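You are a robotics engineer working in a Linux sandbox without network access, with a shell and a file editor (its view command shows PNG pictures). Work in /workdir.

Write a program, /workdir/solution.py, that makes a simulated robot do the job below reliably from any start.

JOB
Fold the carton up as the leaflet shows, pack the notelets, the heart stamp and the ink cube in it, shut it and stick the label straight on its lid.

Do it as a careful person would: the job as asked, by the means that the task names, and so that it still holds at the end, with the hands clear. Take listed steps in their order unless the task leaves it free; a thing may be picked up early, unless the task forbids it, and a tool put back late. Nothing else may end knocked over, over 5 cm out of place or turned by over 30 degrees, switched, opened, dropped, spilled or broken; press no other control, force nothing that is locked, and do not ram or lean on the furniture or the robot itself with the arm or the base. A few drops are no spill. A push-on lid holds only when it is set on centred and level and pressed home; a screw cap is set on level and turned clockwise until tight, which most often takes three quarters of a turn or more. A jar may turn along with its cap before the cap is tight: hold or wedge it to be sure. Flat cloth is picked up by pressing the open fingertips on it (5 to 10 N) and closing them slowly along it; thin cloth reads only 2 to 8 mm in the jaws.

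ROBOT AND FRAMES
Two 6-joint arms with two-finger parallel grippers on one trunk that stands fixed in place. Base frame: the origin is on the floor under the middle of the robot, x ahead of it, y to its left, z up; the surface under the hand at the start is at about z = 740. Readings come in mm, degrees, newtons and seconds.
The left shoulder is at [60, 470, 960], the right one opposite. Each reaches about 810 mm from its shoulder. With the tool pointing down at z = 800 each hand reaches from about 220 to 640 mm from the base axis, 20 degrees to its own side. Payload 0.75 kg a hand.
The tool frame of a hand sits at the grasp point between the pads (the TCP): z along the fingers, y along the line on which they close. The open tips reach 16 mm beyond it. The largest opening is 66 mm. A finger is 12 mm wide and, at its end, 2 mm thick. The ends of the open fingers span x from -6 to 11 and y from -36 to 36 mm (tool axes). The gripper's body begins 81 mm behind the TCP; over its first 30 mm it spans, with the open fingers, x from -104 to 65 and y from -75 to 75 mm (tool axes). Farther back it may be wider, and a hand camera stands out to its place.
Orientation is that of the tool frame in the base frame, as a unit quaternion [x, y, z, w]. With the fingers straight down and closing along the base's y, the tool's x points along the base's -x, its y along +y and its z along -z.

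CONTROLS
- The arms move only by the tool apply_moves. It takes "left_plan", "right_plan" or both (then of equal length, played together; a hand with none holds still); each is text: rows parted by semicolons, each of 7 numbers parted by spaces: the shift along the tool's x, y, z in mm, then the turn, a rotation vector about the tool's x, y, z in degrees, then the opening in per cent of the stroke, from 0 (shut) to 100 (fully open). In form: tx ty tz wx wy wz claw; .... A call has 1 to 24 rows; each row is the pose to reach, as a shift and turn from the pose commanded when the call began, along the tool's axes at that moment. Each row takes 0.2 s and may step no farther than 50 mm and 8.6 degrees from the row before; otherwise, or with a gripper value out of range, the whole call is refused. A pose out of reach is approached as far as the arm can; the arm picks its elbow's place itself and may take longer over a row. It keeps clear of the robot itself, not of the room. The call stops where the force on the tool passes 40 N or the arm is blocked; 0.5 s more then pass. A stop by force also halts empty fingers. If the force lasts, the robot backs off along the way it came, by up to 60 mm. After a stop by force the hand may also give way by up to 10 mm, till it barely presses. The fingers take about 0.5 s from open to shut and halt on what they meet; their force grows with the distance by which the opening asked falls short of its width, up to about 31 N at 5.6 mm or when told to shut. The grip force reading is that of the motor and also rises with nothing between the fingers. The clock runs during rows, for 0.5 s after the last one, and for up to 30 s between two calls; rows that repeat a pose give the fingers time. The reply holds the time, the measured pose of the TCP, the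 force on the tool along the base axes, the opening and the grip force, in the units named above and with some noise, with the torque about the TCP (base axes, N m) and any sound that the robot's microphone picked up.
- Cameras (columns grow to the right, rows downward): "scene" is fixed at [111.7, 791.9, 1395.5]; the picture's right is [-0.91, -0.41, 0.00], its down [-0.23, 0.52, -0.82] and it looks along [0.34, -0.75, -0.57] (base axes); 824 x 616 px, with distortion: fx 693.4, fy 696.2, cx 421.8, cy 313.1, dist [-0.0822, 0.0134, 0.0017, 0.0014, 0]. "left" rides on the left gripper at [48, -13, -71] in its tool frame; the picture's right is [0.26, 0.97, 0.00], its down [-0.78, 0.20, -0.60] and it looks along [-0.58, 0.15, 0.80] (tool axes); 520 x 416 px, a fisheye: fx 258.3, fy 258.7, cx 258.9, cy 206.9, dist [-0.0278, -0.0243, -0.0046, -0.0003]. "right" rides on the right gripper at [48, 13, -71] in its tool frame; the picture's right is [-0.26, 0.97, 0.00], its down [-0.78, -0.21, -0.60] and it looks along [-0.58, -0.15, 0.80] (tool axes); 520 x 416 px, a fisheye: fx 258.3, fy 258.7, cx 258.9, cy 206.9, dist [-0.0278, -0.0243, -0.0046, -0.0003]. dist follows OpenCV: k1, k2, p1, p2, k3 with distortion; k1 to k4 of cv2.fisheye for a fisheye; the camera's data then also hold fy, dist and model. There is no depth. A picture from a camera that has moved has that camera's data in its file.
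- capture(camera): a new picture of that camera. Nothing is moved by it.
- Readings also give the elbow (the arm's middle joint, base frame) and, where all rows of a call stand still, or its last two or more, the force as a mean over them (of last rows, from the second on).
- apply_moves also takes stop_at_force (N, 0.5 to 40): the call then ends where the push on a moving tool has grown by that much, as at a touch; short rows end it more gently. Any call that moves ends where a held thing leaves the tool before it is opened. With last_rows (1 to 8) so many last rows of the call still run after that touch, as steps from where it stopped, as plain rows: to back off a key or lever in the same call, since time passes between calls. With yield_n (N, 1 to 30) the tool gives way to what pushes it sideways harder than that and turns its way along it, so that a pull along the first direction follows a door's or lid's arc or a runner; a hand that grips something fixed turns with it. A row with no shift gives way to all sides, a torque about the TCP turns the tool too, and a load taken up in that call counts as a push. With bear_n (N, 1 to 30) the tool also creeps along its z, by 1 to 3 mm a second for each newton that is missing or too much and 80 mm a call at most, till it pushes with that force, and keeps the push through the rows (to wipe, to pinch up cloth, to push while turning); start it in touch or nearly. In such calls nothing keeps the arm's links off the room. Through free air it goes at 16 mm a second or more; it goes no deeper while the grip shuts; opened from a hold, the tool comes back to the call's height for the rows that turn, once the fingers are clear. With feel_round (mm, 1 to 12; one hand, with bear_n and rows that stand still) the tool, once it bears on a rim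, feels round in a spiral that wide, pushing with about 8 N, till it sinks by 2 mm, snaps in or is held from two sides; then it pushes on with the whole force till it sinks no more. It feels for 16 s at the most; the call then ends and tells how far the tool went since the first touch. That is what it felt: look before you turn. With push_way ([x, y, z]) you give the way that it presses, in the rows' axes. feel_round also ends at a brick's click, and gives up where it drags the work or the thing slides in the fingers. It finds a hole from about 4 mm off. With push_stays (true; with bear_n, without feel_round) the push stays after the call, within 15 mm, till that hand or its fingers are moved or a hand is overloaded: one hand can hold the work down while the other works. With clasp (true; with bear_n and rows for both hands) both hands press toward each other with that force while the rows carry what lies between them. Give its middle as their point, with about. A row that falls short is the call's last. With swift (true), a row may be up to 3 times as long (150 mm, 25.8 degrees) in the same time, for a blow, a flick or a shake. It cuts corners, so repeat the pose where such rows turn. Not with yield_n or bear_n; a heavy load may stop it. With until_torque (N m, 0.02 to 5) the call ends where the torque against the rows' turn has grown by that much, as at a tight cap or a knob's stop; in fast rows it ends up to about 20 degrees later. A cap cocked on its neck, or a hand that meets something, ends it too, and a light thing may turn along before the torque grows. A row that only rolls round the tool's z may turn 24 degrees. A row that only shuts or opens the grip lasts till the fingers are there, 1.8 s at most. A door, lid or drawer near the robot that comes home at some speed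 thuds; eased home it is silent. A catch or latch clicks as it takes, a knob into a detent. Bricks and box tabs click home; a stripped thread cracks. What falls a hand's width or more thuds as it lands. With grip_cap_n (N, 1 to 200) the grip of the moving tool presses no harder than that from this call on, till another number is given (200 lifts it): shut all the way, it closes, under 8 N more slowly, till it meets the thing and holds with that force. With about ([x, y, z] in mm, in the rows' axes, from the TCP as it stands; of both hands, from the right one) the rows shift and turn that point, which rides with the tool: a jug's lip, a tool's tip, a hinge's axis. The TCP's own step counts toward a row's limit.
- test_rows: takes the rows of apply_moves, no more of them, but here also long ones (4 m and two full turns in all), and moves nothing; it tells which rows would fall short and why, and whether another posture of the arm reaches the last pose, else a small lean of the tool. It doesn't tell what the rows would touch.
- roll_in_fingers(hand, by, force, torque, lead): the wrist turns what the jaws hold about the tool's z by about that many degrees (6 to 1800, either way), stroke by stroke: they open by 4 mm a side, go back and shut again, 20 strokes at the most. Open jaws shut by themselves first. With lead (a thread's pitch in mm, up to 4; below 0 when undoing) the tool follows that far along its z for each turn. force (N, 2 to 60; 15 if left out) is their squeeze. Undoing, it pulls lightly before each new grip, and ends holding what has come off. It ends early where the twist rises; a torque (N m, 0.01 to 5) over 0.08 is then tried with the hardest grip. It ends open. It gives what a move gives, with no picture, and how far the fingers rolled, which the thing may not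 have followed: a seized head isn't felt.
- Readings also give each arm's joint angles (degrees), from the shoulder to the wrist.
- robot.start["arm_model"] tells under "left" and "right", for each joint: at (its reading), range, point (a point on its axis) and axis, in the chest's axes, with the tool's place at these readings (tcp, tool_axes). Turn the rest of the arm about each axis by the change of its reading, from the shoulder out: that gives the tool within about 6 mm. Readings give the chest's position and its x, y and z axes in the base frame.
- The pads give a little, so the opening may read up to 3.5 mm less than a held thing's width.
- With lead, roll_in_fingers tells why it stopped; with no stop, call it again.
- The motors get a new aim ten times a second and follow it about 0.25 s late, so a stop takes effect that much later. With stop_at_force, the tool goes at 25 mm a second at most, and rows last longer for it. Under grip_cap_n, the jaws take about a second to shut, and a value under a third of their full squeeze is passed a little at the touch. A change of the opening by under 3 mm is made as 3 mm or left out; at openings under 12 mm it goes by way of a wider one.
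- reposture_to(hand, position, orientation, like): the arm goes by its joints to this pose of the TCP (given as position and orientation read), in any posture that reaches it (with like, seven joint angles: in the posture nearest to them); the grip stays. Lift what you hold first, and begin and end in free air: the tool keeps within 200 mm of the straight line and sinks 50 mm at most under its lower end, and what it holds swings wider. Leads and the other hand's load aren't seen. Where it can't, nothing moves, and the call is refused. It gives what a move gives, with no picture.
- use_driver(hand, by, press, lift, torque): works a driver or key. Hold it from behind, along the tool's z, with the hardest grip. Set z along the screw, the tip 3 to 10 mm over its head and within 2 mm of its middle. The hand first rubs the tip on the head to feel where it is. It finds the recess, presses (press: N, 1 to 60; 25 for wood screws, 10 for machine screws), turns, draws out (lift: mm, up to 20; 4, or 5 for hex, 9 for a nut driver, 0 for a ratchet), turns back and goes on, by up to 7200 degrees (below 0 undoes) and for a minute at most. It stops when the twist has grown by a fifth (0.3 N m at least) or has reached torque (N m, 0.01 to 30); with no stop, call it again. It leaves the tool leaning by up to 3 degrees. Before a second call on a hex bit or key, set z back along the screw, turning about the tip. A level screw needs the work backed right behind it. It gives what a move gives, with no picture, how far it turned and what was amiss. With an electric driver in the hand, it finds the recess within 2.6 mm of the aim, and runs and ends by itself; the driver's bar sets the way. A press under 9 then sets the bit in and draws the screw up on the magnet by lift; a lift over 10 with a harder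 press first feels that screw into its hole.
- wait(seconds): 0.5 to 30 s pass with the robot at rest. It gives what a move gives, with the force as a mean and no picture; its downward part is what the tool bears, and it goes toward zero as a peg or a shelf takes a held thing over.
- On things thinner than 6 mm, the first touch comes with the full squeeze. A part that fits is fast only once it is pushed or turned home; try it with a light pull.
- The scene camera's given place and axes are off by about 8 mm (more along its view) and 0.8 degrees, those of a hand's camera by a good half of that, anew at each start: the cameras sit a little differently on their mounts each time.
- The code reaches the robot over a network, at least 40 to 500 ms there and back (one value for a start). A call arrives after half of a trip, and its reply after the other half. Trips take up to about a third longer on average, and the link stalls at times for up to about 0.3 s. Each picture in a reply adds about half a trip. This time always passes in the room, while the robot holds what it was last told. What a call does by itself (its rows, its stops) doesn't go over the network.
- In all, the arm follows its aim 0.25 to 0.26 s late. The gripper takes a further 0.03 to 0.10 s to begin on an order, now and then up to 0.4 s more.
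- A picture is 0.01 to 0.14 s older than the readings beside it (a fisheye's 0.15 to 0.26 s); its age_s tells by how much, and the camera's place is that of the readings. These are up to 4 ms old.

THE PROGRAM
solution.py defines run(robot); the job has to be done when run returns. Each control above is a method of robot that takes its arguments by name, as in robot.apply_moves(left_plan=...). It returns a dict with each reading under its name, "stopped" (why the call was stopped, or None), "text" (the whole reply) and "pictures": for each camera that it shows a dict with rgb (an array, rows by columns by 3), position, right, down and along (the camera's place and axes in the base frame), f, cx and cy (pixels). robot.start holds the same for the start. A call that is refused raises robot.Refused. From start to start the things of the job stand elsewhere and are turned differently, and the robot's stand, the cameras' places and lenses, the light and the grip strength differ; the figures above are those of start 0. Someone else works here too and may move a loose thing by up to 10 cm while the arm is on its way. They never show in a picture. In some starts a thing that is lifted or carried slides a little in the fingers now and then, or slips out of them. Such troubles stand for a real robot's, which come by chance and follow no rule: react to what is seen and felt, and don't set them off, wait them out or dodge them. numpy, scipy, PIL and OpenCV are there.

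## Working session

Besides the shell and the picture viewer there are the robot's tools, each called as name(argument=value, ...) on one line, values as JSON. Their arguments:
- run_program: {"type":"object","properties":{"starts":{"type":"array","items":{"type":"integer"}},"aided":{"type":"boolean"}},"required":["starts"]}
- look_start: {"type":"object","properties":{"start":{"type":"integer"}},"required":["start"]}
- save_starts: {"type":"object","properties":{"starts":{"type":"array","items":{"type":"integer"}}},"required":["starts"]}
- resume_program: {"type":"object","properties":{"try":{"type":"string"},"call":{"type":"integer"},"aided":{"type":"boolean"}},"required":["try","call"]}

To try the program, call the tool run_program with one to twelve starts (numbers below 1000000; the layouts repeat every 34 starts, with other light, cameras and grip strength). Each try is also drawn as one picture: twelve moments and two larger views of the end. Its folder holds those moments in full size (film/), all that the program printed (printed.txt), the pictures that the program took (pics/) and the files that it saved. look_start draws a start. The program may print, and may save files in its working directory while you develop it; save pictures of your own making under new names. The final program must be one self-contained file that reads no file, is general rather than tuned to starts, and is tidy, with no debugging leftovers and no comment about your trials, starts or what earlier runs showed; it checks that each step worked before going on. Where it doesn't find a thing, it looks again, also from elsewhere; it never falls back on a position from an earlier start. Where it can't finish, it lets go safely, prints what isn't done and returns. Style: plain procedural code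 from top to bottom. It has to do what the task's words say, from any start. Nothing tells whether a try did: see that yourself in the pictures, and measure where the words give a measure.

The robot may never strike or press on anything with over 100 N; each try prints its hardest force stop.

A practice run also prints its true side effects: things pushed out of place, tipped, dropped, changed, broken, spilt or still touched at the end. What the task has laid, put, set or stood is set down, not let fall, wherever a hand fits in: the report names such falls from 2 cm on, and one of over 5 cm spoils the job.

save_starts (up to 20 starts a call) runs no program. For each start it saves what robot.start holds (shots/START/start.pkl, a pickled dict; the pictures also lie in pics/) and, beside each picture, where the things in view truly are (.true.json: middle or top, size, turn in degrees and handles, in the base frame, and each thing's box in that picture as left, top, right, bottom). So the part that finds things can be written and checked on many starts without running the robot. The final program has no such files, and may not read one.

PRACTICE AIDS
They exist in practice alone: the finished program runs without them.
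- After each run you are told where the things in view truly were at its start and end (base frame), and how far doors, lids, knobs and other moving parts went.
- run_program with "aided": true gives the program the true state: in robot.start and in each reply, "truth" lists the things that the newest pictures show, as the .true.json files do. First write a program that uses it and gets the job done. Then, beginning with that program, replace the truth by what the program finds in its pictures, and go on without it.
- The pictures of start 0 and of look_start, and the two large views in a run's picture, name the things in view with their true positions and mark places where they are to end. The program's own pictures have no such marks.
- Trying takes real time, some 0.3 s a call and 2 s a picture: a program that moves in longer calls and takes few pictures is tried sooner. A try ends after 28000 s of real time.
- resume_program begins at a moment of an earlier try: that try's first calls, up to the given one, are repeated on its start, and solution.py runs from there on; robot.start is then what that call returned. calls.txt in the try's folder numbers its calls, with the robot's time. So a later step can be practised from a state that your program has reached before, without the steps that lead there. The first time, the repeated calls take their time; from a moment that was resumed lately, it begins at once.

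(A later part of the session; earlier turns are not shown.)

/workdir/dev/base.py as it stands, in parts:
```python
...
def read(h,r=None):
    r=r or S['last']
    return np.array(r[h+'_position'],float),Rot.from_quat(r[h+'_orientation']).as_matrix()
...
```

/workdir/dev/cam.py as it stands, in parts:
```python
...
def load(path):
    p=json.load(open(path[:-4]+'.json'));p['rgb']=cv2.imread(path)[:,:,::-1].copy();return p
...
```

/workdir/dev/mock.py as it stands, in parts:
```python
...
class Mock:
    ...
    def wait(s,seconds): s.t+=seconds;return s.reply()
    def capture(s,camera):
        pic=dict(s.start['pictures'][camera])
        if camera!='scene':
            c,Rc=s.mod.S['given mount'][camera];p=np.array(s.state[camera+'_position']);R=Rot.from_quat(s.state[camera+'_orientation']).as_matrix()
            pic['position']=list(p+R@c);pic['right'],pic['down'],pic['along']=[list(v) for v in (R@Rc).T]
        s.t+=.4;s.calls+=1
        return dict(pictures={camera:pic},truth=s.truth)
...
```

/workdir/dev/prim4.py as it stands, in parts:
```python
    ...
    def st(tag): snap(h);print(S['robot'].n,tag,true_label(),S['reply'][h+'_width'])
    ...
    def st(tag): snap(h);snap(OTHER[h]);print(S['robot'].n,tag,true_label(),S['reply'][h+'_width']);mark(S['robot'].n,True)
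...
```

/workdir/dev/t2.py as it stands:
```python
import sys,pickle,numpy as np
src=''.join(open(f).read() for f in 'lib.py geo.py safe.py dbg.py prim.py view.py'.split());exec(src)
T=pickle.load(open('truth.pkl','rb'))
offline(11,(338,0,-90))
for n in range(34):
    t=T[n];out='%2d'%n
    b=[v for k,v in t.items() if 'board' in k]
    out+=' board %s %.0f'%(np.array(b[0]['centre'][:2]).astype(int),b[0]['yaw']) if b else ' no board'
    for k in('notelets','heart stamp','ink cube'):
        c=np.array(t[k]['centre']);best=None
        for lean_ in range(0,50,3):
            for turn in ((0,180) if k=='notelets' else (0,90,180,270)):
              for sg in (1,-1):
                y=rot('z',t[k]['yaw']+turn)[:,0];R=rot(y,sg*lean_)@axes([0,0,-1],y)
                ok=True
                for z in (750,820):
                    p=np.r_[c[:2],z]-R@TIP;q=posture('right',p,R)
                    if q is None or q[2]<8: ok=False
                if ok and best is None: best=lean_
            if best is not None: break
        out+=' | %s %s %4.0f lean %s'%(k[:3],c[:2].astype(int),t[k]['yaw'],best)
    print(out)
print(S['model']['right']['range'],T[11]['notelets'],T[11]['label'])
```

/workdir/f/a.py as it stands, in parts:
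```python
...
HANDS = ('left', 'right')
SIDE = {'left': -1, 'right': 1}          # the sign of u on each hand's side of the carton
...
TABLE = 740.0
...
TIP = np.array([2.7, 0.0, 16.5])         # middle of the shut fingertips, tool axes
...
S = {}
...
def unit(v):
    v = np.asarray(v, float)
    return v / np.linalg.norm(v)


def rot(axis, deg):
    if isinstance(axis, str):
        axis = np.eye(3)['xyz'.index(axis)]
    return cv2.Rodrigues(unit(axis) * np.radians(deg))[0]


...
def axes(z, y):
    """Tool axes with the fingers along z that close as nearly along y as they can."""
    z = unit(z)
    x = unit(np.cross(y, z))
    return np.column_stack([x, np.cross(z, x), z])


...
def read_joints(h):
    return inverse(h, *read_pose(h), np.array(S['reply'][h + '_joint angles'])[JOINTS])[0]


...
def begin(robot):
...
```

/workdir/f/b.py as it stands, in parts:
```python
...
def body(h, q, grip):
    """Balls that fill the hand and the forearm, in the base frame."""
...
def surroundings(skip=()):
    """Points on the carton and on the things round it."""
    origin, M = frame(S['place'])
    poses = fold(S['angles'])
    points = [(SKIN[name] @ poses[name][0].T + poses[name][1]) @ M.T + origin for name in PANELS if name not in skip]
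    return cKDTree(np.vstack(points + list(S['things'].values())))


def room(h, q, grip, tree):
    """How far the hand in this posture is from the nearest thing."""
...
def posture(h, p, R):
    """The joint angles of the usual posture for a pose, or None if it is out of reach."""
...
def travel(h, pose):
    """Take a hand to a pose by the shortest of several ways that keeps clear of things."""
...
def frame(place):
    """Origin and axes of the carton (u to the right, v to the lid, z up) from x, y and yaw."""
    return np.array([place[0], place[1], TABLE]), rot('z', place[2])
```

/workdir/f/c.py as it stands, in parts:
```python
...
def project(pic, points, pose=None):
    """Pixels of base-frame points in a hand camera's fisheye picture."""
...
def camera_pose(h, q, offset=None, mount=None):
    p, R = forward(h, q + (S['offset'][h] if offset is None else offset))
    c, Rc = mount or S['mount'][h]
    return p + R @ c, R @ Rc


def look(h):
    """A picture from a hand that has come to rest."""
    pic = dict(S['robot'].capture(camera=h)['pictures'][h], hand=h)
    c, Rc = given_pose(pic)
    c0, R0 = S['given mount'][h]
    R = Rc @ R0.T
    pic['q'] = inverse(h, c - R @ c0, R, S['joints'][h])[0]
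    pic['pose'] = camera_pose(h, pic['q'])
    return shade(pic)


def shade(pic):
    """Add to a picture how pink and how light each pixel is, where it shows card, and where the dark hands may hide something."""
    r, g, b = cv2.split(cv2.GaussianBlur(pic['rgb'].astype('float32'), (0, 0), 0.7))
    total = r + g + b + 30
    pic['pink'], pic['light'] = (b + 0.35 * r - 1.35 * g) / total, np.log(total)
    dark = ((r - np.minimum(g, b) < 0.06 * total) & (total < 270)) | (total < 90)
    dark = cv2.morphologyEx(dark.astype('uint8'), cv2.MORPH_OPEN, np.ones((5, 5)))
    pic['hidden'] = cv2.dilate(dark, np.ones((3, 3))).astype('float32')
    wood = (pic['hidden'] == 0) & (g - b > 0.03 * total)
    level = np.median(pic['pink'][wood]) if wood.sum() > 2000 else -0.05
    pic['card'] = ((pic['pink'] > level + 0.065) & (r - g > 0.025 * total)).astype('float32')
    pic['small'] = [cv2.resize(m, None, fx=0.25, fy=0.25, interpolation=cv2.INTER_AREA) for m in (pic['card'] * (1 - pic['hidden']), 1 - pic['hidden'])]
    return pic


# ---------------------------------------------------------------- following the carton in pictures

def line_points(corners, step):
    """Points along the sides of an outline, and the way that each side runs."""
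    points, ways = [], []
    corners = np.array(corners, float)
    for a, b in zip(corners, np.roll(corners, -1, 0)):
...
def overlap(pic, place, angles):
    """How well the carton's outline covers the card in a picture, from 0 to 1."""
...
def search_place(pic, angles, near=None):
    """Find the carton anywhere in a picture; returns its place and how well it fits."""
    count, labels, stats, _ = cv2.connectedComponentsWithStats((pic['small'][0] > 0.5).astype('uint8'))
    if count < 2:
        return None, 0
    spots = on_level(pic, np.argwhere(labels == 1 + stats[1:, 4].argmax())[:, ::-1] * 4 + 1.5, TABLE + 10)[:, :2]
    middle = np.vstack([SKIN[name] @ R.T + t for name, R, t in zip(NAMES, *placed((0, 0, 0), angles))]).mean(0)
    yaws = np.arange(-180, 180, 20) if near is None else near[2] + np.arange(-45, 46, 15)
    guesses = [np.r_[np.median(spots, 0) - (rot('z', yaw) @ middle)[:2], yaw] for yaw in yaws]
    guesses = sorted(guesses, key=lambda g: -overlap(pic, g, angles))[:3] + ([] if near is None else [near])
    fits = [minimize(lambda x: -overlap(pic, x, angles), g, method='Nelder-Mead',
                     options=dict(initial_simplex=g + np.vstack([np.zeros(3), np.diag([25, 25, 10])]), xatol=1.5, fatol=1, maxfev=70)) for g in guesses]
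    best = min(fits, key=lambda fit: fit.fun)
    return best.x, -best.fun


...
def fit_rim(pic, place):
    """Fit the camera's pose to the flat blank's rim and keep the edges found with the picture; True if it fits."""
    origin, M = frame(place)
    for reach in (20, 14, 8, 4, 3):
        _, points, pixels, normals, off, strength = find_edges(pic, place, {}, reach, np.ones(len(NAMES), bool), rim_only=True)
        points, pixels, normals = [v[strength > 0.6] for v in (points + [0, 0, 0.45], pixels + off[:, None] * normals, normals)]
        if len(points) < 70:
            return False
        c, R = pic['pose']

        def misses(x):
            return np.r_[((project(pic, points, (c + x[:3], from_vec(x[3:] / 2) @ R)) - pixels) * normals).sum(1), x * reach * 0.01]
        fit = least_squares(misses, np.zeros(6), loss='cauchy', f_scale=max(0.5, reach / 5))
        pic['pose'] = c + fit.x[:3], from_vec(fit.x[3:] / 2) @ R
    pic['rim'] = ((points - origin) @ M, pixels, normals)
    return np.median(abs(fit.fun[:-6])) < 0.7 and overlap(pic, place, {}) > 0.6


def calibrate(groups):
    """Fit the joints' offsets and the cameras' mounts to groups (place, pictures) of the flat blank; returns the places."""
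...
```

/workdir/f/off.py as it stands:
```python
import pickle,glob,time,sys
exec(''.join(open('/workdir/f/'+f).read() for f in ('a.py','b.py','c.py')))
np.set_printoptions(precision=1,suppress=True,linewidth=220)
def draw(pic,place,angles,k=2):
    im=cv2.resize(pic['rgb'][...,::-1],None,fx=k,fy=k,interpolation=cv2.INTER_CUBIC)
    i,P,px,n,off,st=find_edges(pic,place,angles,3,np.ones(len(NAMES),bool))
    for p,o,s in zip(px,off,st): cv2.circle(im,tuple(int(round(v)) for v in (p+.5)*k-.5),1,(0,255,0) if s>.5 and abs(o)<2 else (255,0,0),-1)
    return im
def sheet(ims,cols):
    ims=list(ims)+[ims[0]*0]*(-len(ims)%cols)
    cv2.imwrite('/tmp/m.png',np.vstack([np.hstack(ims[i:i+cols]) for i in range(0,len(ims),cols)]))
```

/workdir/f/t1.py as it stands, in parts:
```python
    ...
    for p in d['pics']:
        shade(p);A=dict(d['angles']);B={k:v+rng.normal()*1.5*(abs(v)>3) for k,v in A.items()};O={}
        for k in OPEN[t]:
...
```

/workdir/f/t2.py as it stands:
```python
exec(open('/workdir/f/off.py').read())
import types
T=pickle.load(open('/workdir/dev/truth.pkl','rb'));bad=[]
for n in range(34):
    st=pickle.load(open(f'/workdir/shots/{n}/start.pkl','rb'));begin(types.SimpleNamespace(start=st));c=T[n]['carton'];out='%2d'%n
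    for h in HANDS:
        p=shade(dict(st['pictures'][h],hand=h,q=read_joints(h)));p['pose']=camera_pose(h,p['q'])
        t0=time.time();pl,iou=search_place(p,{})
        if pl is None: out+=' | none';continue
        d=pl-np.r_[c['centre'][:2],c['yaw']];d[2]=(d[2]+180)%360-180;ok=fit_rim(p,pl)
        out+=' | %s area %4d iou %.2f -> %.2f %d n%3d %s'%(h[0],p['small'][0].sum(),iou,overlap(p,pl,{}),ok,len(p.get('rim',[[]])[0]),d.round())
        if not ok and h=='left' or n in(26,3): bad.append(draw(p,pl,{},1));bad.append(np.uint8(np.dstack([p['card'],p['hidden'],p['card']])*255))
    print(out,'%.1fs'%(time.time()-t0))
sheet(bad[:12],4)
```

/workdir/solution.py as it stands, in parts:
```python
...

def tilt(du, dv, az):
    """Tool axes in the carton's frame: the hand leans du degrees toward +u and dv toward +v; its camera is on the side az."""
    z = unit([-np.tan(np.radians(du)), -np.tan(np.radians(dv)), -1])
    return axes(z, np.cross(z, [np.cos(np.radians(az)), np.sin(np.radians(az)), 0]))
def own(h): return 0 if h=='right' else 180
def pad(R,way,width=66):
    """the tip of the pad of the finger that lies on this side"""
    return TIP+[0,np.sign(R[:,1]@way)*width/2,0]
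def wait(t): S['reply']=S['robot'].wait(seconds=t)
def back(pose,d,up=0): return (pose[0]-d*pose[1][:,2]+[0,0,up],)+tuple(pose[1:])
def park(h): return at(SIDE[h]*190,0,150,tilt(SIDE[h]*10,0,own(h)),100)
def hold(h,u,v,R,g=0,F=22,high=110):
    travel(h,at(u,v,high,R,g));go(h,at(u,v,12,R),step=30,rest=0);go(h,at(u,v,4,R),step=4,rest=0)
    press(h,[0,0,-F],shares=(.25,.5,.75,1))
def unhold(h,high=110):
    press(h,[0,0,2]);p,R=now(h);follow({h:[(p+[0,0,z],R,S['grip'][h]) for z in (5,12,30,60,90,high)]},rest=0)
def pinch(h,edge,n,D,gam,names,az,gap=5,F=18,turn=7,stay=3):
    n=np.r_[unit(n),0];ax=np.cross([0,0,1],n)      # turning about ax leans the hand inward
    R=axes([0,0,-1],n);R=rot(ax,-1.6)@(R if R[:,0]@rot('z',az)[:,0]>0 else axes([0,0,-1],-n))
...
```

View /tmp/m.png

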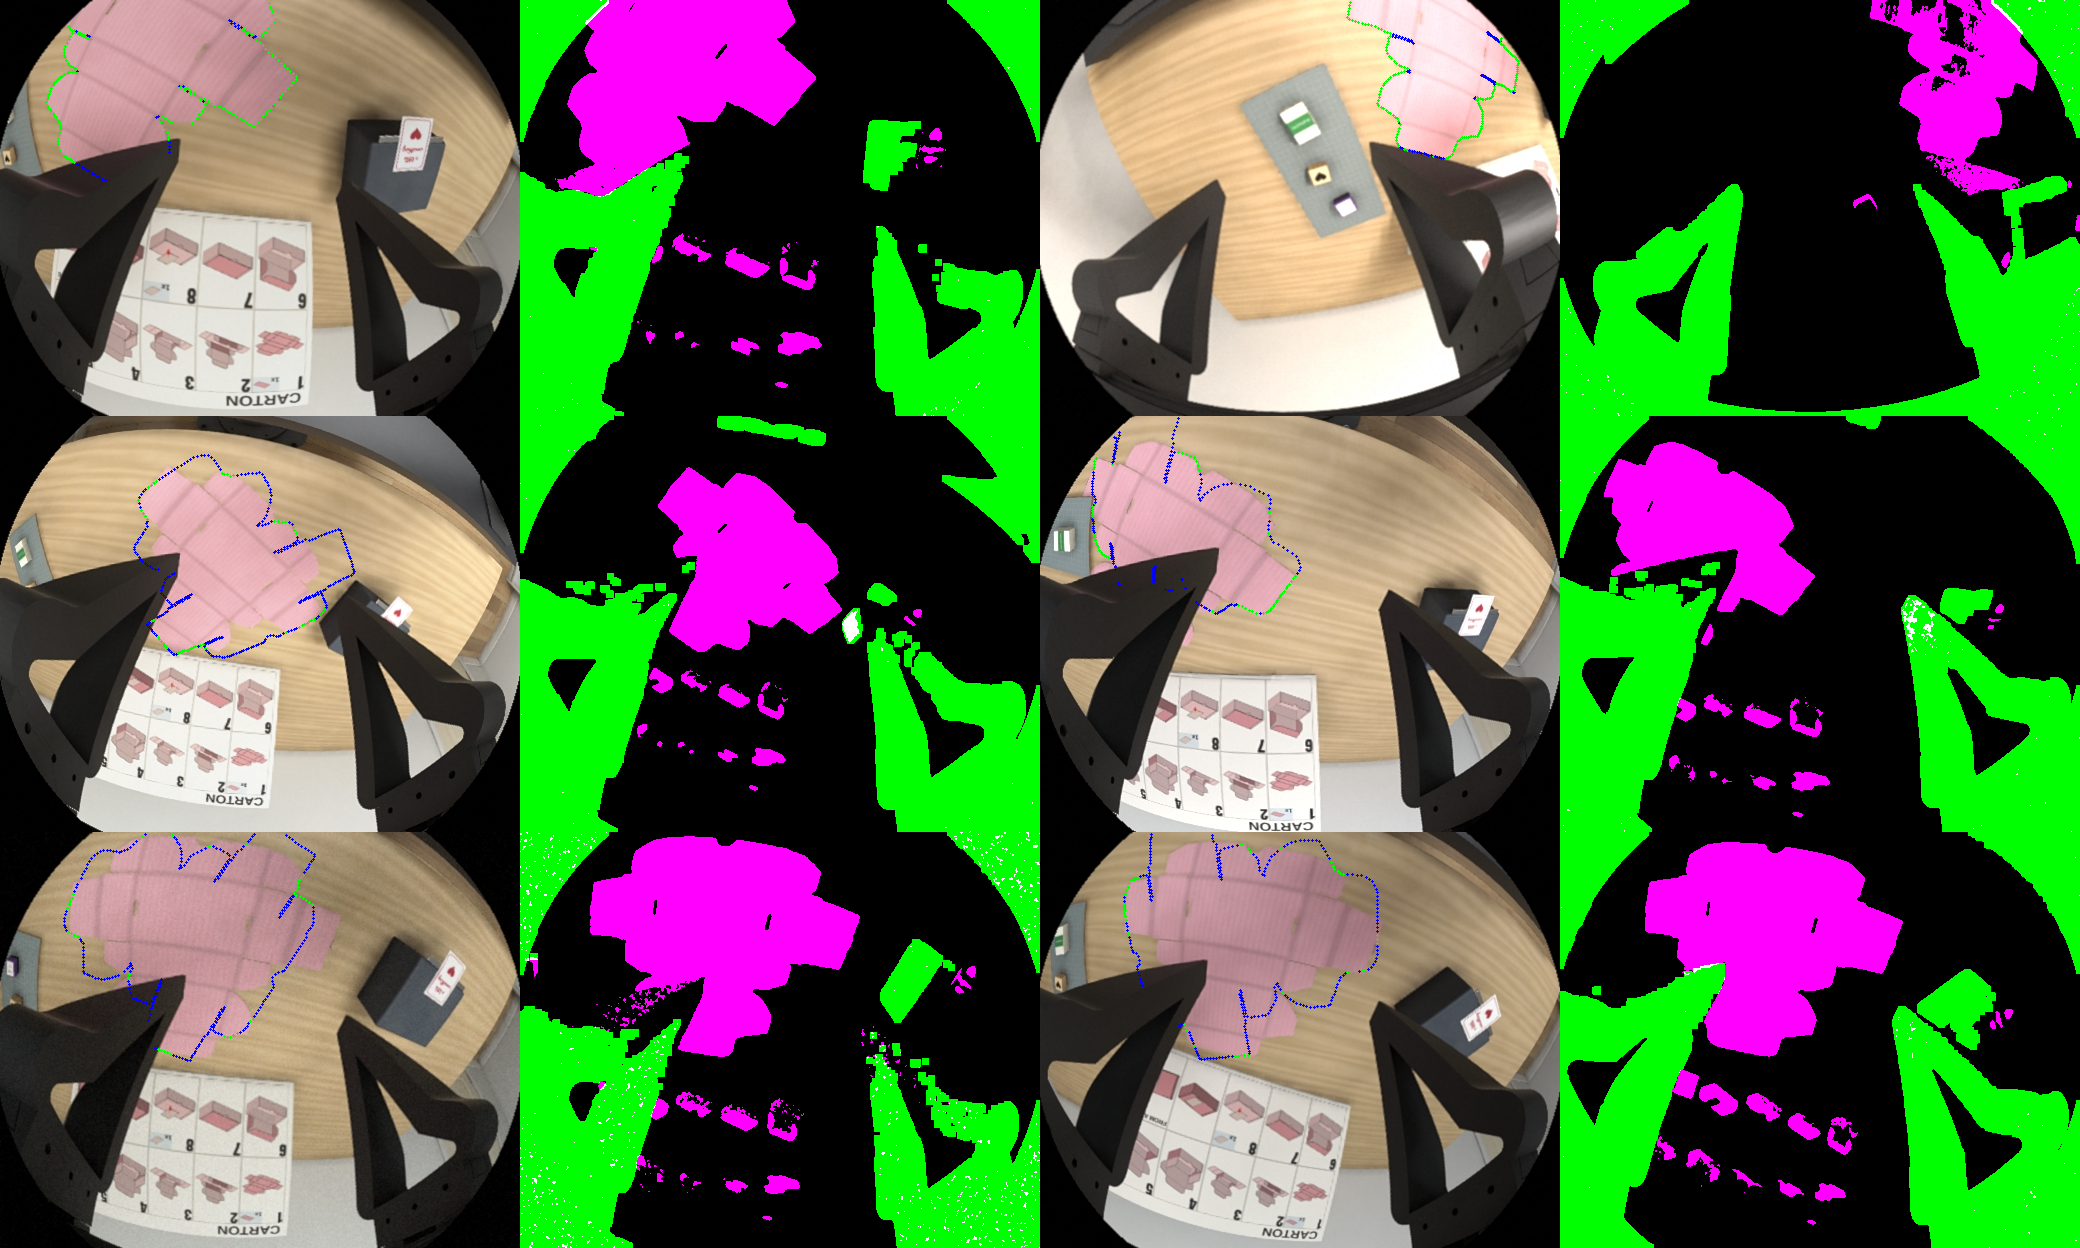

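```bash
cd /workdir/f; python3 - <<'E'
s=open('c.py').read()
i=s.index("def shade(pic):");j=s.index("# ---------------------------------------------------------------- following")
s=s[:i]+'''def shade(pic):
    """Add to a picture how pink and how light each pixel is, where it shows card, and where the hands hide the view."""
    r, g, b = cv2.split(cv2.GaussianBlur(pic['rgb'].astype('float32'), (0, 0), 0.7))
    total = r + g + b + 30
    pic['pink'], pic['light'] = (b + 0.35 * r - 1.35 * g) / total, np.log(total)
    wood = (g - b > 0.03 * total) & (total > 220)
    level, bright = (np.median(pic['pink'][wood]), np.median(total[wood])) if wood.sum() > 2000 else (-0.05, 450)
    near = np.zeros(total.shape, 'uint8')
    X = (pic['hands'][:, :3] - pic['pose'][0]) @ pic['pose'][1]
    for pixel, point, radius in zip(project(pic, pic['hands'][:, :3]), X, pic['hands'][:, 3]):
        if point[2] > 0.3 * np.linalg.norm(point):
            cv2.circle(near, tuple(pixel.astype(int).tolist()), int(pic['f'] * (radius + 7) / np.linalg.norm(point)), 1, -1)
    dark = (total < 0.58 * bright) & ((near > 0) & (r - g < 0.13 * total) | (r - np.minimum(g, b) < 0.05 * total)) | (total < 0.17 * bright)
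    dark = cv2.morphologyEx(cv2.medianBlur(dark.astype('uint8'), 5), cv2.MORPH_OPEN, np.ones((5, 5)))
    pic['hidden'] = cv2.dilate(dark, np.ones((3, 3))).astype('float32')
    pic['card'] = ((pic['pink'] > level + 0.055) & (r - g > 0.025 * total)).astype('float32')
    pic['small'] = [cv2.resize(m, None, fx=0.25, fy=0.25, interpolation=cv2.INTER_AREA) for m in (pic['card'] * (1 - pic['hidden']), 1 - pic['hidden'])]
    return pic


'''+s[j:]
s=s.replace("""    pic['pose'] = camera_pose(h, pic['q'])
    return shade""","""    pic['pose'] = camera_pose(h, pic['q'])
    pic['hands'] = np.vstack([body(k, read_joints(k), S['reply'][k + '_width'] / 0.66) for k in HANDS])
    return shade""")
s=s.replace("""    yaws = np.arange(-180, 180, 20) if near is None else near[2] + np.arange(-45, 46, 15)""","""    yaws = np.arange(-180, 180, 30) if near is None else near[2] + np.arange(-50, 51, 25)""")
s=s.replace("""    guesses = sorted(guesses, key=lambda g: -overlap(pic, g, angles))[:3] + ([] if near is None else [near])
""","""    guesses += [] if near is None else [near]
""")
open('c.py','w').write(s)
s=open('t2.py').read()
s=s.replace("p=shade(dict(st['pictures'][h],hand=h,q=read_joints(h)));p['pose']=camera_pose(h,p['q'])","p=dict(st['pictures'][h],hand=h,q=read_joints(h));p['pose']=camera_pose(h,p['q']);p['hands']=np.vstack([body(k,read_joints(k),100) for k in HANDS]);shade(p)")
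s=s.replace("    print(out,'%.1fs'%(time.time()-t0))","    if ' 0 n' in out: print(out,'%.1fs'%(time.time()-t0))").replace("n in(26,3)","n in(26,3,9)")
open('t2.py','w').write(s)
s=open('t1.py').read()
s=s.replace("        shade(p);","        p['hands']=body(p['hand'],p['q'],100);shade(p);").replace("rng=","import types\nst=pickle.load(open('/workdir/runs/056_start11/mark_shut.pkl','rb'));S.update(st);S['load']=dict(left=0,right=0)\nrng=",1)
open('t1.py','w').write(s)
E
python3 t1.py | cut -c1-130; python3 t2.py; python3 -c "
import cv2;a=cv2.imread('/tmp/m.png');cv2.imwrite('/tmp/m.png',cv2.resize(a,None,fx=.6,fy=.6))"
```

```text
035/w1 l 0.2s q0.86 iou 0.84 [-0.8 -0.3 -0.7] front:89+1 back:89-0 lid:-35+2
035/e2 l 0.2s q0.87 iou 0.86 [-0.4  1.7 -0.2] back:90-7 lid:-35+4 left front ear:85+0 left back ear:87+0
035/e2 r 0.1s q0.92 iou 0.90 [ 1.6  0.6 -0.1] back:90-6 lid:-35+3 left front ear:85+5 left back ear:87+7
035/e4 r 0.1s q0.92 iou 0.92 [ 1.  -0.2  0. ] lid:-35+3 right front ear:85+2 right back ear:85+3
038/r_up l 0.1s q0.94 iou 0.86 [-0.4  1.4 -0.4] right back ear:87+3
038/r_up r 0.1s q0.91 iou 0.90 [ 1.4 -1.5 -0.3] right outer:44+5
038/l_up l 0.2s q0.89 iou 0.81 [-0.6  1.4 -0.4] left outer:47+1
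049/r_in l 0.1s q0.89 iou 0.84 [-0.4  0.8 -0.4] right top:88-6
049/r_in r 0.1s q0.86 iou 0.90 [ 1.3  0.  -0.3] left top:95-4 right top:88+9
044/r_in l 0.1s q0.91 iou 0.79 [-0.6  1.2 -0. ] right top:60-0
044/r_in r 0.1s q0.84 iou 0.90 [ 0.8 -0.4  0.2] right top:60+3
053/l_wing l 0.1s q0.80 iou 0.79 [-1.1 -1.9 -0.1] lid:-16+2 left wing:84+8
053/tuck l 0.1s q0.81 iou 0.79 [-0.2  0.9  0.2] lid:-48+10 tuck:62+1 left front ear:89-4 left back ear:89-4 left inner:84-5 right 
053/tuck r 0.1s q0.88 iou 0.89 [1.1 0.2 0.3] lid:-48+11 tuck:62+1 left top:95-3
054/packed l 0.1s q0.86 iou 0.70 [-0.2  0.9 -0. ] lid:-36+1
054/packed r 0.1s q0.89 iou 0.78 [ 1.8  0.2 -0.1] lid:-36-1 right top:87-6
055/shut l 0.1s q0.78 iou 0.65 [-1.2  0.8 -0.2] lid:54+1 tuck:53-3
055/shut r 0.1s q0.87 iou 0.80 [0.2 0.  0. ] lid:54+0
056/shut l 0.1s q0.87 iou 0.48 [-0.5  0.5 -0.2] lid:92-7
056/shut r 0.1s q0.81 iou 0.66 [ 1.  -0.4 -0.2] lid:92-5
19 | l area 1954 iou 0.81 -> 0.81 1 n183 [-19.  -8.  -2.] | r area  516 iou 0.60 -> 0.60 0 n103 [  1. -13.   2.] 0.8s
```

View /tmp/m.png

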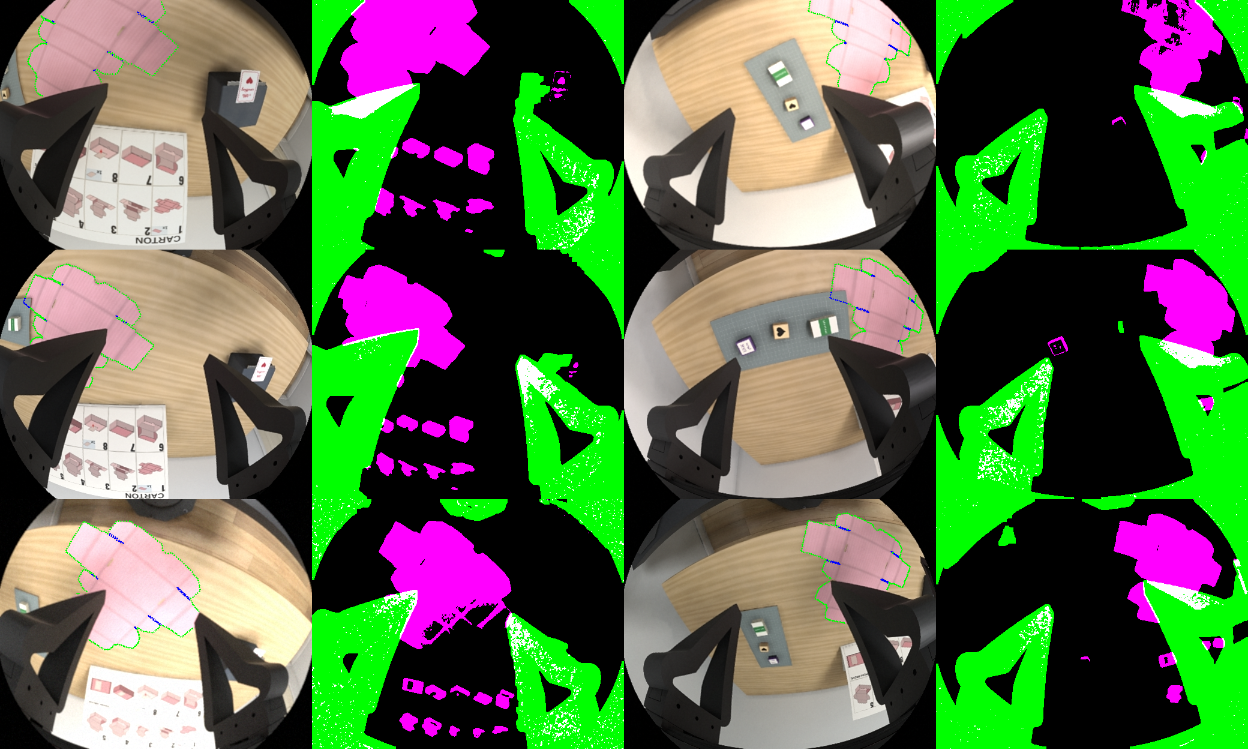

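```bash
cd /workdir/f; python3 - <<'E'
s=open('c.py').read()
s=s.replace("(r - g > 0.025 * total))","(r - g > np.where(r > 248, 8, 0.025 * total)))").replace("overlap(pic, place, {}) > 0.6","overlap(pic, place, {}) > 0.5")
open('c.py','w').write(s)
s=open('b.py').read()
s+='''

def tilt(du, dv, az):
    """Tool axes in the carton's frame: the hand leans du degrees toward +u and dv toward +v; its camera is on the side az."""
    z = unit([-np.tan(np.radians(du)), -np.tan(np.radians(dv)), -1])
    return axes(z, np.cross(z, [np.cos(np.radians(az)), np.sin(np.radians(az)), 0]))


def own(h):
    """The direction of a hand's own side in the carton's frame, in degrees."""
    return 90 - 90 * SIDE[h]


def at(u, v, z, R, grip=None, point=TIP):
    """The pose that puts a point of the tool at (u, v, z) of the carton's frame, with the axes R of that frame."""
    origin, M = frame(S['place'])
    return (origin + M @ [u, v, z] - M @ R @ point, M @ R) + (() if grip is None else (grip,))
'''
open('b.py','w').write(s)
E
cat > x1.py <<'E'

import pickle
MOCK=False
np.set_printoptions(precision=1,suppress=True,linewidth=200)
def run(robot):
    begin(robot);S['place']=np.array([350,0,-90.]);pics=[];T={t['name']:t for t in robot.start['truth']}
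    def shot(h,tag):
        S['reply']=robot.wait(seconds=.5);r=robot.capture(camera=h);T.update({t['name']:t for t in r['truth']})
        real=S['robot'];S['robot']=type('X',(),{'capture':lambda s,camera:r})();pic=look(h);S['robot']=real;pic['tag']=tag;pics.append(pic);return pic
    for h in HANDS[::-1]: travel(h,at(SIDE[h]*310,-10,290,tilt(0,0,-90),100));shot(h,'s0')
    for h in HANDS:
        s=SIDE[h]
        for i,(u,v,z,du,dv,az) in enumerate([(110,-20,280,0,0,-90),(130,0,170,15,0,0),(70,-20,160,22,-12,-50)]):
            travel(h,at(s*u,v,z,tilt(s*du,dv,90-s*(90-az)),100));shot(h,'s%d'%(i+1))
        travel(h,at(s*310,-10,290,tilt(0,0,-90),100))
    good=[];places=[]
    for p in ([] if MOCK else pics):
        pl,iou=search_place(p,{})
        if pl is not None and fit_rim(p,pl): good.append(p);places.append(pl)
    if not MOCK:
        place=calibrate([(np.median(places,0),good)])[0];c=T['carton']
        print([p['hand'][0]+p['tag'] for p in good],place-np.r_[c['centre'][:2],c['yaw']])
    l=T['label'];S['things']['f']=np.array([l['centre']])
    def over(h,c,z,azs,tag):
        for du in (0,15,30):
          for az in azs:
            R=rot('z',-90)@tilt(0,-du,az);p=np.r_[c[:2],TABLE+z]+25*R[:,0]-R@TIP
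            if posture(h,p,R) is not None and room(h,posture(h,p,R),100,surroundings())>15: travel(h,(p,R,100));shot(h,tag);return
        print('no view',tag)
    over('left',l['centre'],170,(-90,),'label');over('left',l['centre'],130,(180,),'label2')
    travel('left',at(-310,-10,290,tilt(0,0,-90),100))
    for k in('notelets','heart stamp','ink cube'): over('right',T[k]['centre'],90,(-90,),k)
    pickle.dump(dict(pics=[{k:v for k,v in p.items() if k not in('pink','light','card','hidden','small')} for p in pics],truth=T,S={k:v for k,v in S.items() if k not in('robot','reply')}),open('survey.pkl','wb'))
E
cat > b <<'E'
cd /workdir/f; cat a.py b.py c.py $(ls d.py e.py g.py 2>/dev/null) $1 > ../solution.py; python3 ../dev/mock.py ${2:-11} 2>&1 | tail -${3:-1} | cut -c1-220
E
chmod +x b; ./b x1.py "26 22 31 8 3 13 30 18 5 21 7 19" 30
```

```text
start 26 time 54 calls 44
start 22 time 53 calls 44
start 31 time 53 calls 44
start 8 time 53 calls 44
start 3 time 51 calls 44
start 13 time 53 calls 44
start 30 time 53 calls 44
start 18 time 52 calls 44
start 5 time 53 calls 44
start 21 time 53 calls 44
start 7 time 52 calls 44
start 19 time 52 calls 44
```

run_program(starts=[26,22,31,8,3,13,30,18,5,21,7,19], aided=true)

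```text
start 26: the program ran to its end; ended at 63 s after 44 calls; force stops 0; side effects: none; picture: runs/063_start26/film.png
truly, at the start (base frame, mm): carton middle [403.0, 61.0, 741.0], turned -115.0 degrees; notelets middle [562.0, -296.0, 755.0], turned -90.0 degrees; carton inside top [407.0, 59.0, 742.0], turned -115.0 degrees; heart stamp middle [651.0, -312.0, 757.0], turned -101.0 degrees; ink cube middle [732.0, -303.0, 755.0], turned -88.0 degrees; label middle [477.0, 402.0, 815.0], turned -92.0 degrees; carton front wall middle [339.0, 91.0, 741.0], turned to 0.0 degrees (shut 90.0, open 0.0); carton right front ear middle [301.0, 6.0, 741.0], turned to -0.0 degrees (shut 90.0, open 0.0); carton left front ear middle [380.0, 174.0, 741.0], turned to -0.0 degrees (shut 90.0, open 0.0); carton right outer wall middle [360.0, -31.0, 741.0], turned to -0.0 degrees (shut 90.0, open 0.0); carton left outer wall middle [446.0, 152.0, 741.0], turned to -0.0 degrees (shut 90.0, open 0.0); carton right wall top middle [348.0, -55.0, 741.0], turned to -0.0 degrees (shut 90.0, open 0.0); carton back wall middle [467.0, 30.0, 741.0], turned to -0.0 degrees (shut 90.0, open 0.0); carton left wall top middle [458.0, 177.0, 741.0], turned to -0.0 degrees (shut 90.0, open 0.0); carton right inner wall middle [337.0, -79.0, 741.0], turned to -0.0 degrees (shut 90.0, open 0.0); carton right back ear middle [426.0, -53.0, 741.0], turned to 0.0 degrees (shut 90.0, open 0.0)
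truly, at the end (base frame, mm): carton middle [403.0, 61.0, 741.0], turned -115.0 degrees; notelets middle [562.0, -296.0, 755.0], turned -90.0 degrees; carton inside top [407.0, 59.0, 742.0], turned -115.0 degrees; heart stamp middle [651.0, -312.0, 757.0], turned -101.0 degrees; ink cube middle [732.0, -303.0, 755.0], turned -88.0 degrees; label middle [477.0, 402.0, 815.0], turned -92.0 degrees; gift box parts board middle [647.0, -302.0, 743.0], turned -94.0 degrees; carton tuck flap middle [591.0, -28.0, 741.0], turned to -0.0 degrees (shut 90.0, open 0.0); carton right lid wing middle [495.0, -77.0, 741.0], turned to 0.0 degrees (shut 90.0, open 0.0); carton left front ear middle [380.0, 174.0, 741.0], turned to -0.0 degrees (shut 90.0, open 0.0); label feeder middle [525.0, 400.0, 777.0], turned -92.0 degrees; carton lid middle [531.0, 1.0, 741.0], turned to -0.0 degrees (shut 90.0, open 0.0); carton left inner wall middle [469.0, 201.0, 741.0], turned to -0.0 degrees (shut 90.0, open 0.0); carton left wall top middle [458.0, 177.0, 741.0], turned to -0.0 degrees (shut 90.0, open 0.0); carton left outer wall middle [446.0, 152.0, 741.0], turned to -0.0 degrees (shut 90.0, open 0.0); carton right back ear middle [426.0, -53.0, 741.0], turned to 0.0 degrees (shut 90.0, open 0.0)
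truly, parts that move: carton front wall turns from 90 (shut) to 0 (open) degrees: 0 at the start, 0 to 0 on the way, 0 at the end; carton right front ear turns from 90 (shut) to 0 (open) degrees: -0 at the start, -0 to -0 on the way, -0 at the end; carton left front ear turns from 90 (shut) to 0 (open) degrees: -0 at the start, -0 to -0 on the way, -0 at the end; carton right outer wall turns from 90 (shut) to 0 (open) degrees: -0 at the start, -0 to -0 on the way, -0 at the end; carton left outer wall turns from 90 (shut) to 0 (open) degrees: -0 at the start, -0 to -0 on the way, -0 at the end; carton right wall top turns from 90 (shut) to 0 (open) degrees: -0 at the start, -0 to -0 on the way, -0 at the end; carton back wall turns from 90 (shut) to 0 (open) degrees: -0 at the start, -0 to -0 on the way, -0 at the end; carton left wall top turns from 90 (shut) to 0 (open) degrees: -0 at the start, -0 to -0 on the way, -0 at the end
['rs0', 'ls0', 'ls1', 'ls2', 'ls3', 'rs1', 'rs2', 'rs3'] [ 2.8 -5.8 -0.8]

start 22: the program ran to its end; ended at 70 s after 44 calls; force stops 0; side effects: none; picture: runs/063_start22/film.png
truly, at the start (base frame, mm): carton middle [246.0, -97.0, 741.0], turned -100.0 degrees; notelets middle [285.0, -417.0, 755.0], turned -120.0 degrees; carton inside top [250.0, -98.0, 742.0], turned -100.0 degrees; heart stamp middle [353.0, -476.0, 757.0], turned -131.0 degrees; ink cube middle [428.0, -509.0, 755.0], turned -118.0 degrees; label middle [311.0, 179.0, 815.0], turned -79.0 degrees; carton left outer wall middle [263.0, 2.0, 741.0], turned to -0.0 degrees (shut 90.0, open 0.0); carton left wall top middle [267.0, 29.0, 741.0], turned to -0.0 degrees (shut 90.0, open 0.0); carton left back ear middle [329.0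, -17.0, 741.0], turned to 0.0 degrees (shut 90.0, open 0.0); carton left inner wall middle [272.0, 55.0, 741.0], turned to -0.0 degrees (shut 90.0, open 0.0); carton left front ear middle [193.0, 6.0, 741.0], turned to -0.0 degrees (shut 90.0, open 0.0); carton back wall middle [316.0, -109.0, 741.0], turned to -0.0 degrees (shut 90.0, open 0.0); carton left lid wing middle [400.0, -37.0, 741.0], turned to 0.0 degrees (shut 90.0, open 0.0); carton front wall middle [176.0, -86.0, 741.0], turned to 0.0 degrees (shut 90.0, open 0.0); gift box parts board middle [355.0, -465.0, 743.0], turned -124.0 degrees; carton lid middle [385.0, -121.0, 741.0], turned to -0.0 degrees (shut 90.0, open 0.0)
truly, at the end (base frame, mm): carton middle [246.0, -97.0, 741.0], turned -100.0 degrees; notelets middle [285.0, -417.0, 755.0], turned -120.0 degrees; carton inside top [250.0, -98.0, 742.0], turned -100.0 degrees; heart stamp middle [353.0, -476.0, 757.0], turned -131.0 degrees; ink cube middle [428.0, -509.0, 755.0], turned -118.0 degrees; label middle [311.0, 179.0, 815.0], turned -79.0 degrees; gift box parts board middle [355.0, -465.0, 743.0], turned -124.0 degrees; label feeder middle [358.0, 188.0, 777.0], turned -79.0 degrees; carton right lid wing middle [371.0, -206.0, 741.0], turned to 0.0 degrees (shut 90.0, open 0.0); carton right inner wall middle [220.0, -250.0, 741.0], turned to -0.0 degrees (shut 90.0, open 0.0); carton right back ear middle [298.0, -201.0, 741.0], turned to 0.0 degrees (shut 90.0, open 0.0); carton right wall top middle [224.0, -224.0, 741.0], turned to -0.0 degrees (shut 90.0, open 0.0); carton right outer wall middle [229.0, -197.0, 741.0], turned to -0.0 degrees (shut 90.0, open 0.0); carton tuck flap middle [450.0, -132.0, 741.0], turned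 to -0.0 degrees (shut 90.0, open 0.0); carton lid middle [385.0, -121.0, 741.0], turned to -0.0 degrees (shut 90.0, open 0.0); carton left inner wall middle [272.0, 55.0, 741.0], turned to -0.0 degrees (shut 90.0, open 0.0)
truly, parts that move: carton left outer wall turns from 90 (shut) to 0 (open) degrees: -0 at the start, -0 to -0 on the way, -0 at the end; carton left wall top turns from 90 (shut) to 0 (open) degrees: -0 at the start, -0 to -0 on the way, -0 at the end; carton left back ear turns from 90 (shut) to 0 (open) degrees: 0 at the start, 0 to 0 on the way, 0 at the end; carton left inner wall turns from 90 (shut) to 0 (open) degrees: -0 at the start, -0 to -0 on the way, -0 at the end; carton left front ear turns from 90 (shut) to 0 (open) degrees: -0 at the start, -0 to -0 on the way, -0 at the end; carton back wall turns from 90 (shut) to 0 (open) degrees: -0 at the start, -0 to -0 on the way, -0 at the end; carton left lid wing turns from 90 (shut) to 0 (open) degrees: 0 at the start, 0 to 0 on the way, 0 at the end; carton front wall turns from 90 (shut) to 0 (open) degrees: 0 at the start, 0 to 0 on the way, 0 at the end
['rs0', 'ls0', 'ls1', 'ls2', 'ls3', 'rs1', 'rs2', 'rs3'] [-4.2 -1.7  0.2]

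start 31: the program ran to its end; ended at 70 s after 44 calls; force stops 0; side effects: none; picture: runs/063_start31/film.png
truly, at the start (base frame, mm): carton middle [363.0, 65.0, 741.0], turned -106.0 degrees; notelets middle [319.0, -192.0, 756.0], turned -67.0 degrees; carton inside top [367.0, 64.0, 742.0], turned -106.0 degrees; heart stamp middle [408.0, -172.0, 758.0], turned -78.0 degrees; ink cube middle [478.0, -131.0, 757.0], turned -65.0 degrees; label middle [402.0, 399.0, 815.0], turned -60.0 degrees; carton left outer wall middle [390.0, 162.0, 741.0], turned to -0.0 degrees (shut 90.0, open 0.0); carton left wall top middle [397.0, 189.0, 741.0], turned to -0.0 degrees (shut 90.0, open 0.0); carton left inner wall middle [405.0, 214.0, 741.0], turned to -0.0 degrees (shut 90.0, open 0.0); carton left back ear middle [455.0, 136.0, 741.0], turned to 0.0 degrees (shut 90.0, open 0.0); carton left front ear middle [321.0, 173.0, 741.0], turned to -0.0 degrees (shut 90.0, open 0.0); carton back wall middle [432.0, 46.0, 741.0], turned to 0.0 degrees (shut 90.0, open 0.0); carton front wall middle [295.0, 84.0, 741.0], turned to -0.0 degrees (shut 90.0, open 0.0); carton left lid wing middle [523.0, 110.0, 741.0], turned to -0.0 degrees (shut 90.0, open 0.0); carton lid middle [499.0, 27.0, 741.0], turned to -0.1 degrees (shut 90.0, open 0.0); carton right outer wall middle [336.0, -32.0, 741.0], turned to -0.0 degrees (shut 90.0, open 0.0)
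truly, at the end (base frame, mm): carton middle [363.0, 65.0, 741.0], turned -106.0 degrees; notelets middle [319.0, -192.0, 756.0], turned -67.0 degrees; carton inside top [367.0, 64.0, 742.0], turned -106.0 degrees; heart stamp middle [408.0, -172.0, 758.0], turned -78.0 degrees; ink cube middle [478.0, -131.0, 757.0], turned -65.0 degrees; label middle [402.0, 399.0, 815.0], turned -60.0 degrees; gift box parts board middle [400.0, -164.0, 744.0], turned -71.0 degrees; carton right lid wing middle [477.0, -55.0, 741.0], turned to -0.1 degrees (shut 90.0, open 0.0); carton right back ear middle [405.0, -43.0, 741.0], turned to 0.0 degrees (shut 90.0, open 0.0); carton right inner wall middle [322.0, -84.0, 741.0], turned to -0.0 degrees (shut 90.0, open 0.0); carton right wall top middle [329.0, -58.0, 741.0], turned to -0.0 degrees (shut 90.0, open 0.0); carton right outer wall middle [336.0, -32.0, 741.0], turned to -0.0 degrees (shut 90.0, open 0.0); carton lid middle [499.0, 27.0, 741.0], turned to -0.1 degrees (shut 90.0, open 0.0); carton tuck flap middle [563.0, 10.0, 741.0], turned to 0.0 degrees (shut 90.0, open 0.0); carton back wall middle [432.0, 46.0, 741.0], turned to 0.0 degrees (shut 90.0, open 0.0); carton right front ear middle [271.0, -6.0, 741.0], turned to -0.0 degrees (shut 90.0, open 0.0)
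truly, parts that move: carton left outer wall turns from 90 (shut) to 0 (open) degrees: -0 at the start, -0 to -0 on the way, -0 at the end; carton left wall top turns from 90 (shut) to 0 (open) degrees: -0 at the start, -0 to -0 on the way, -0 at the end; carton left inner wall turns from 90 (shut) to 0 (open) degrees: -0 at the start, -0 to -0 on the way, -0 at the end; carton left back ear turns from 90 (shut) to 0 (open) degrees: 0 at the start, 0 to 0 on the way, 0 at the end; carton left front ear turns from 90 (shut) to 0 (open) degrees: -0 at the start, -0 to -0 on the way, -0 at the end; carton back wall turns from 90 (shut) to 0 (open) degrees: 0 at the start, 0 to 0 on the way, 0 at the end; carton front wall turns from 90 (shut) to 0 (open) degrees: -0 at the start, -0 to -0 on the way, -0 at the end; carton left lid wing turns from 90 (shut) to 0 (open) degrees: -0 at the start, -0 to -0 on the way, -0 at the end
['rs0', 'ls0', 'ls1', 'ls2', 'ls3', 'rs1', 'rs2', 'rs3'] [ 0.3 -1.1  0.3]

start 8: the program ran to its end; ended at 77 s after 44 calls; force stops 0; side effects: none; picture: runs/063_start8/film.png
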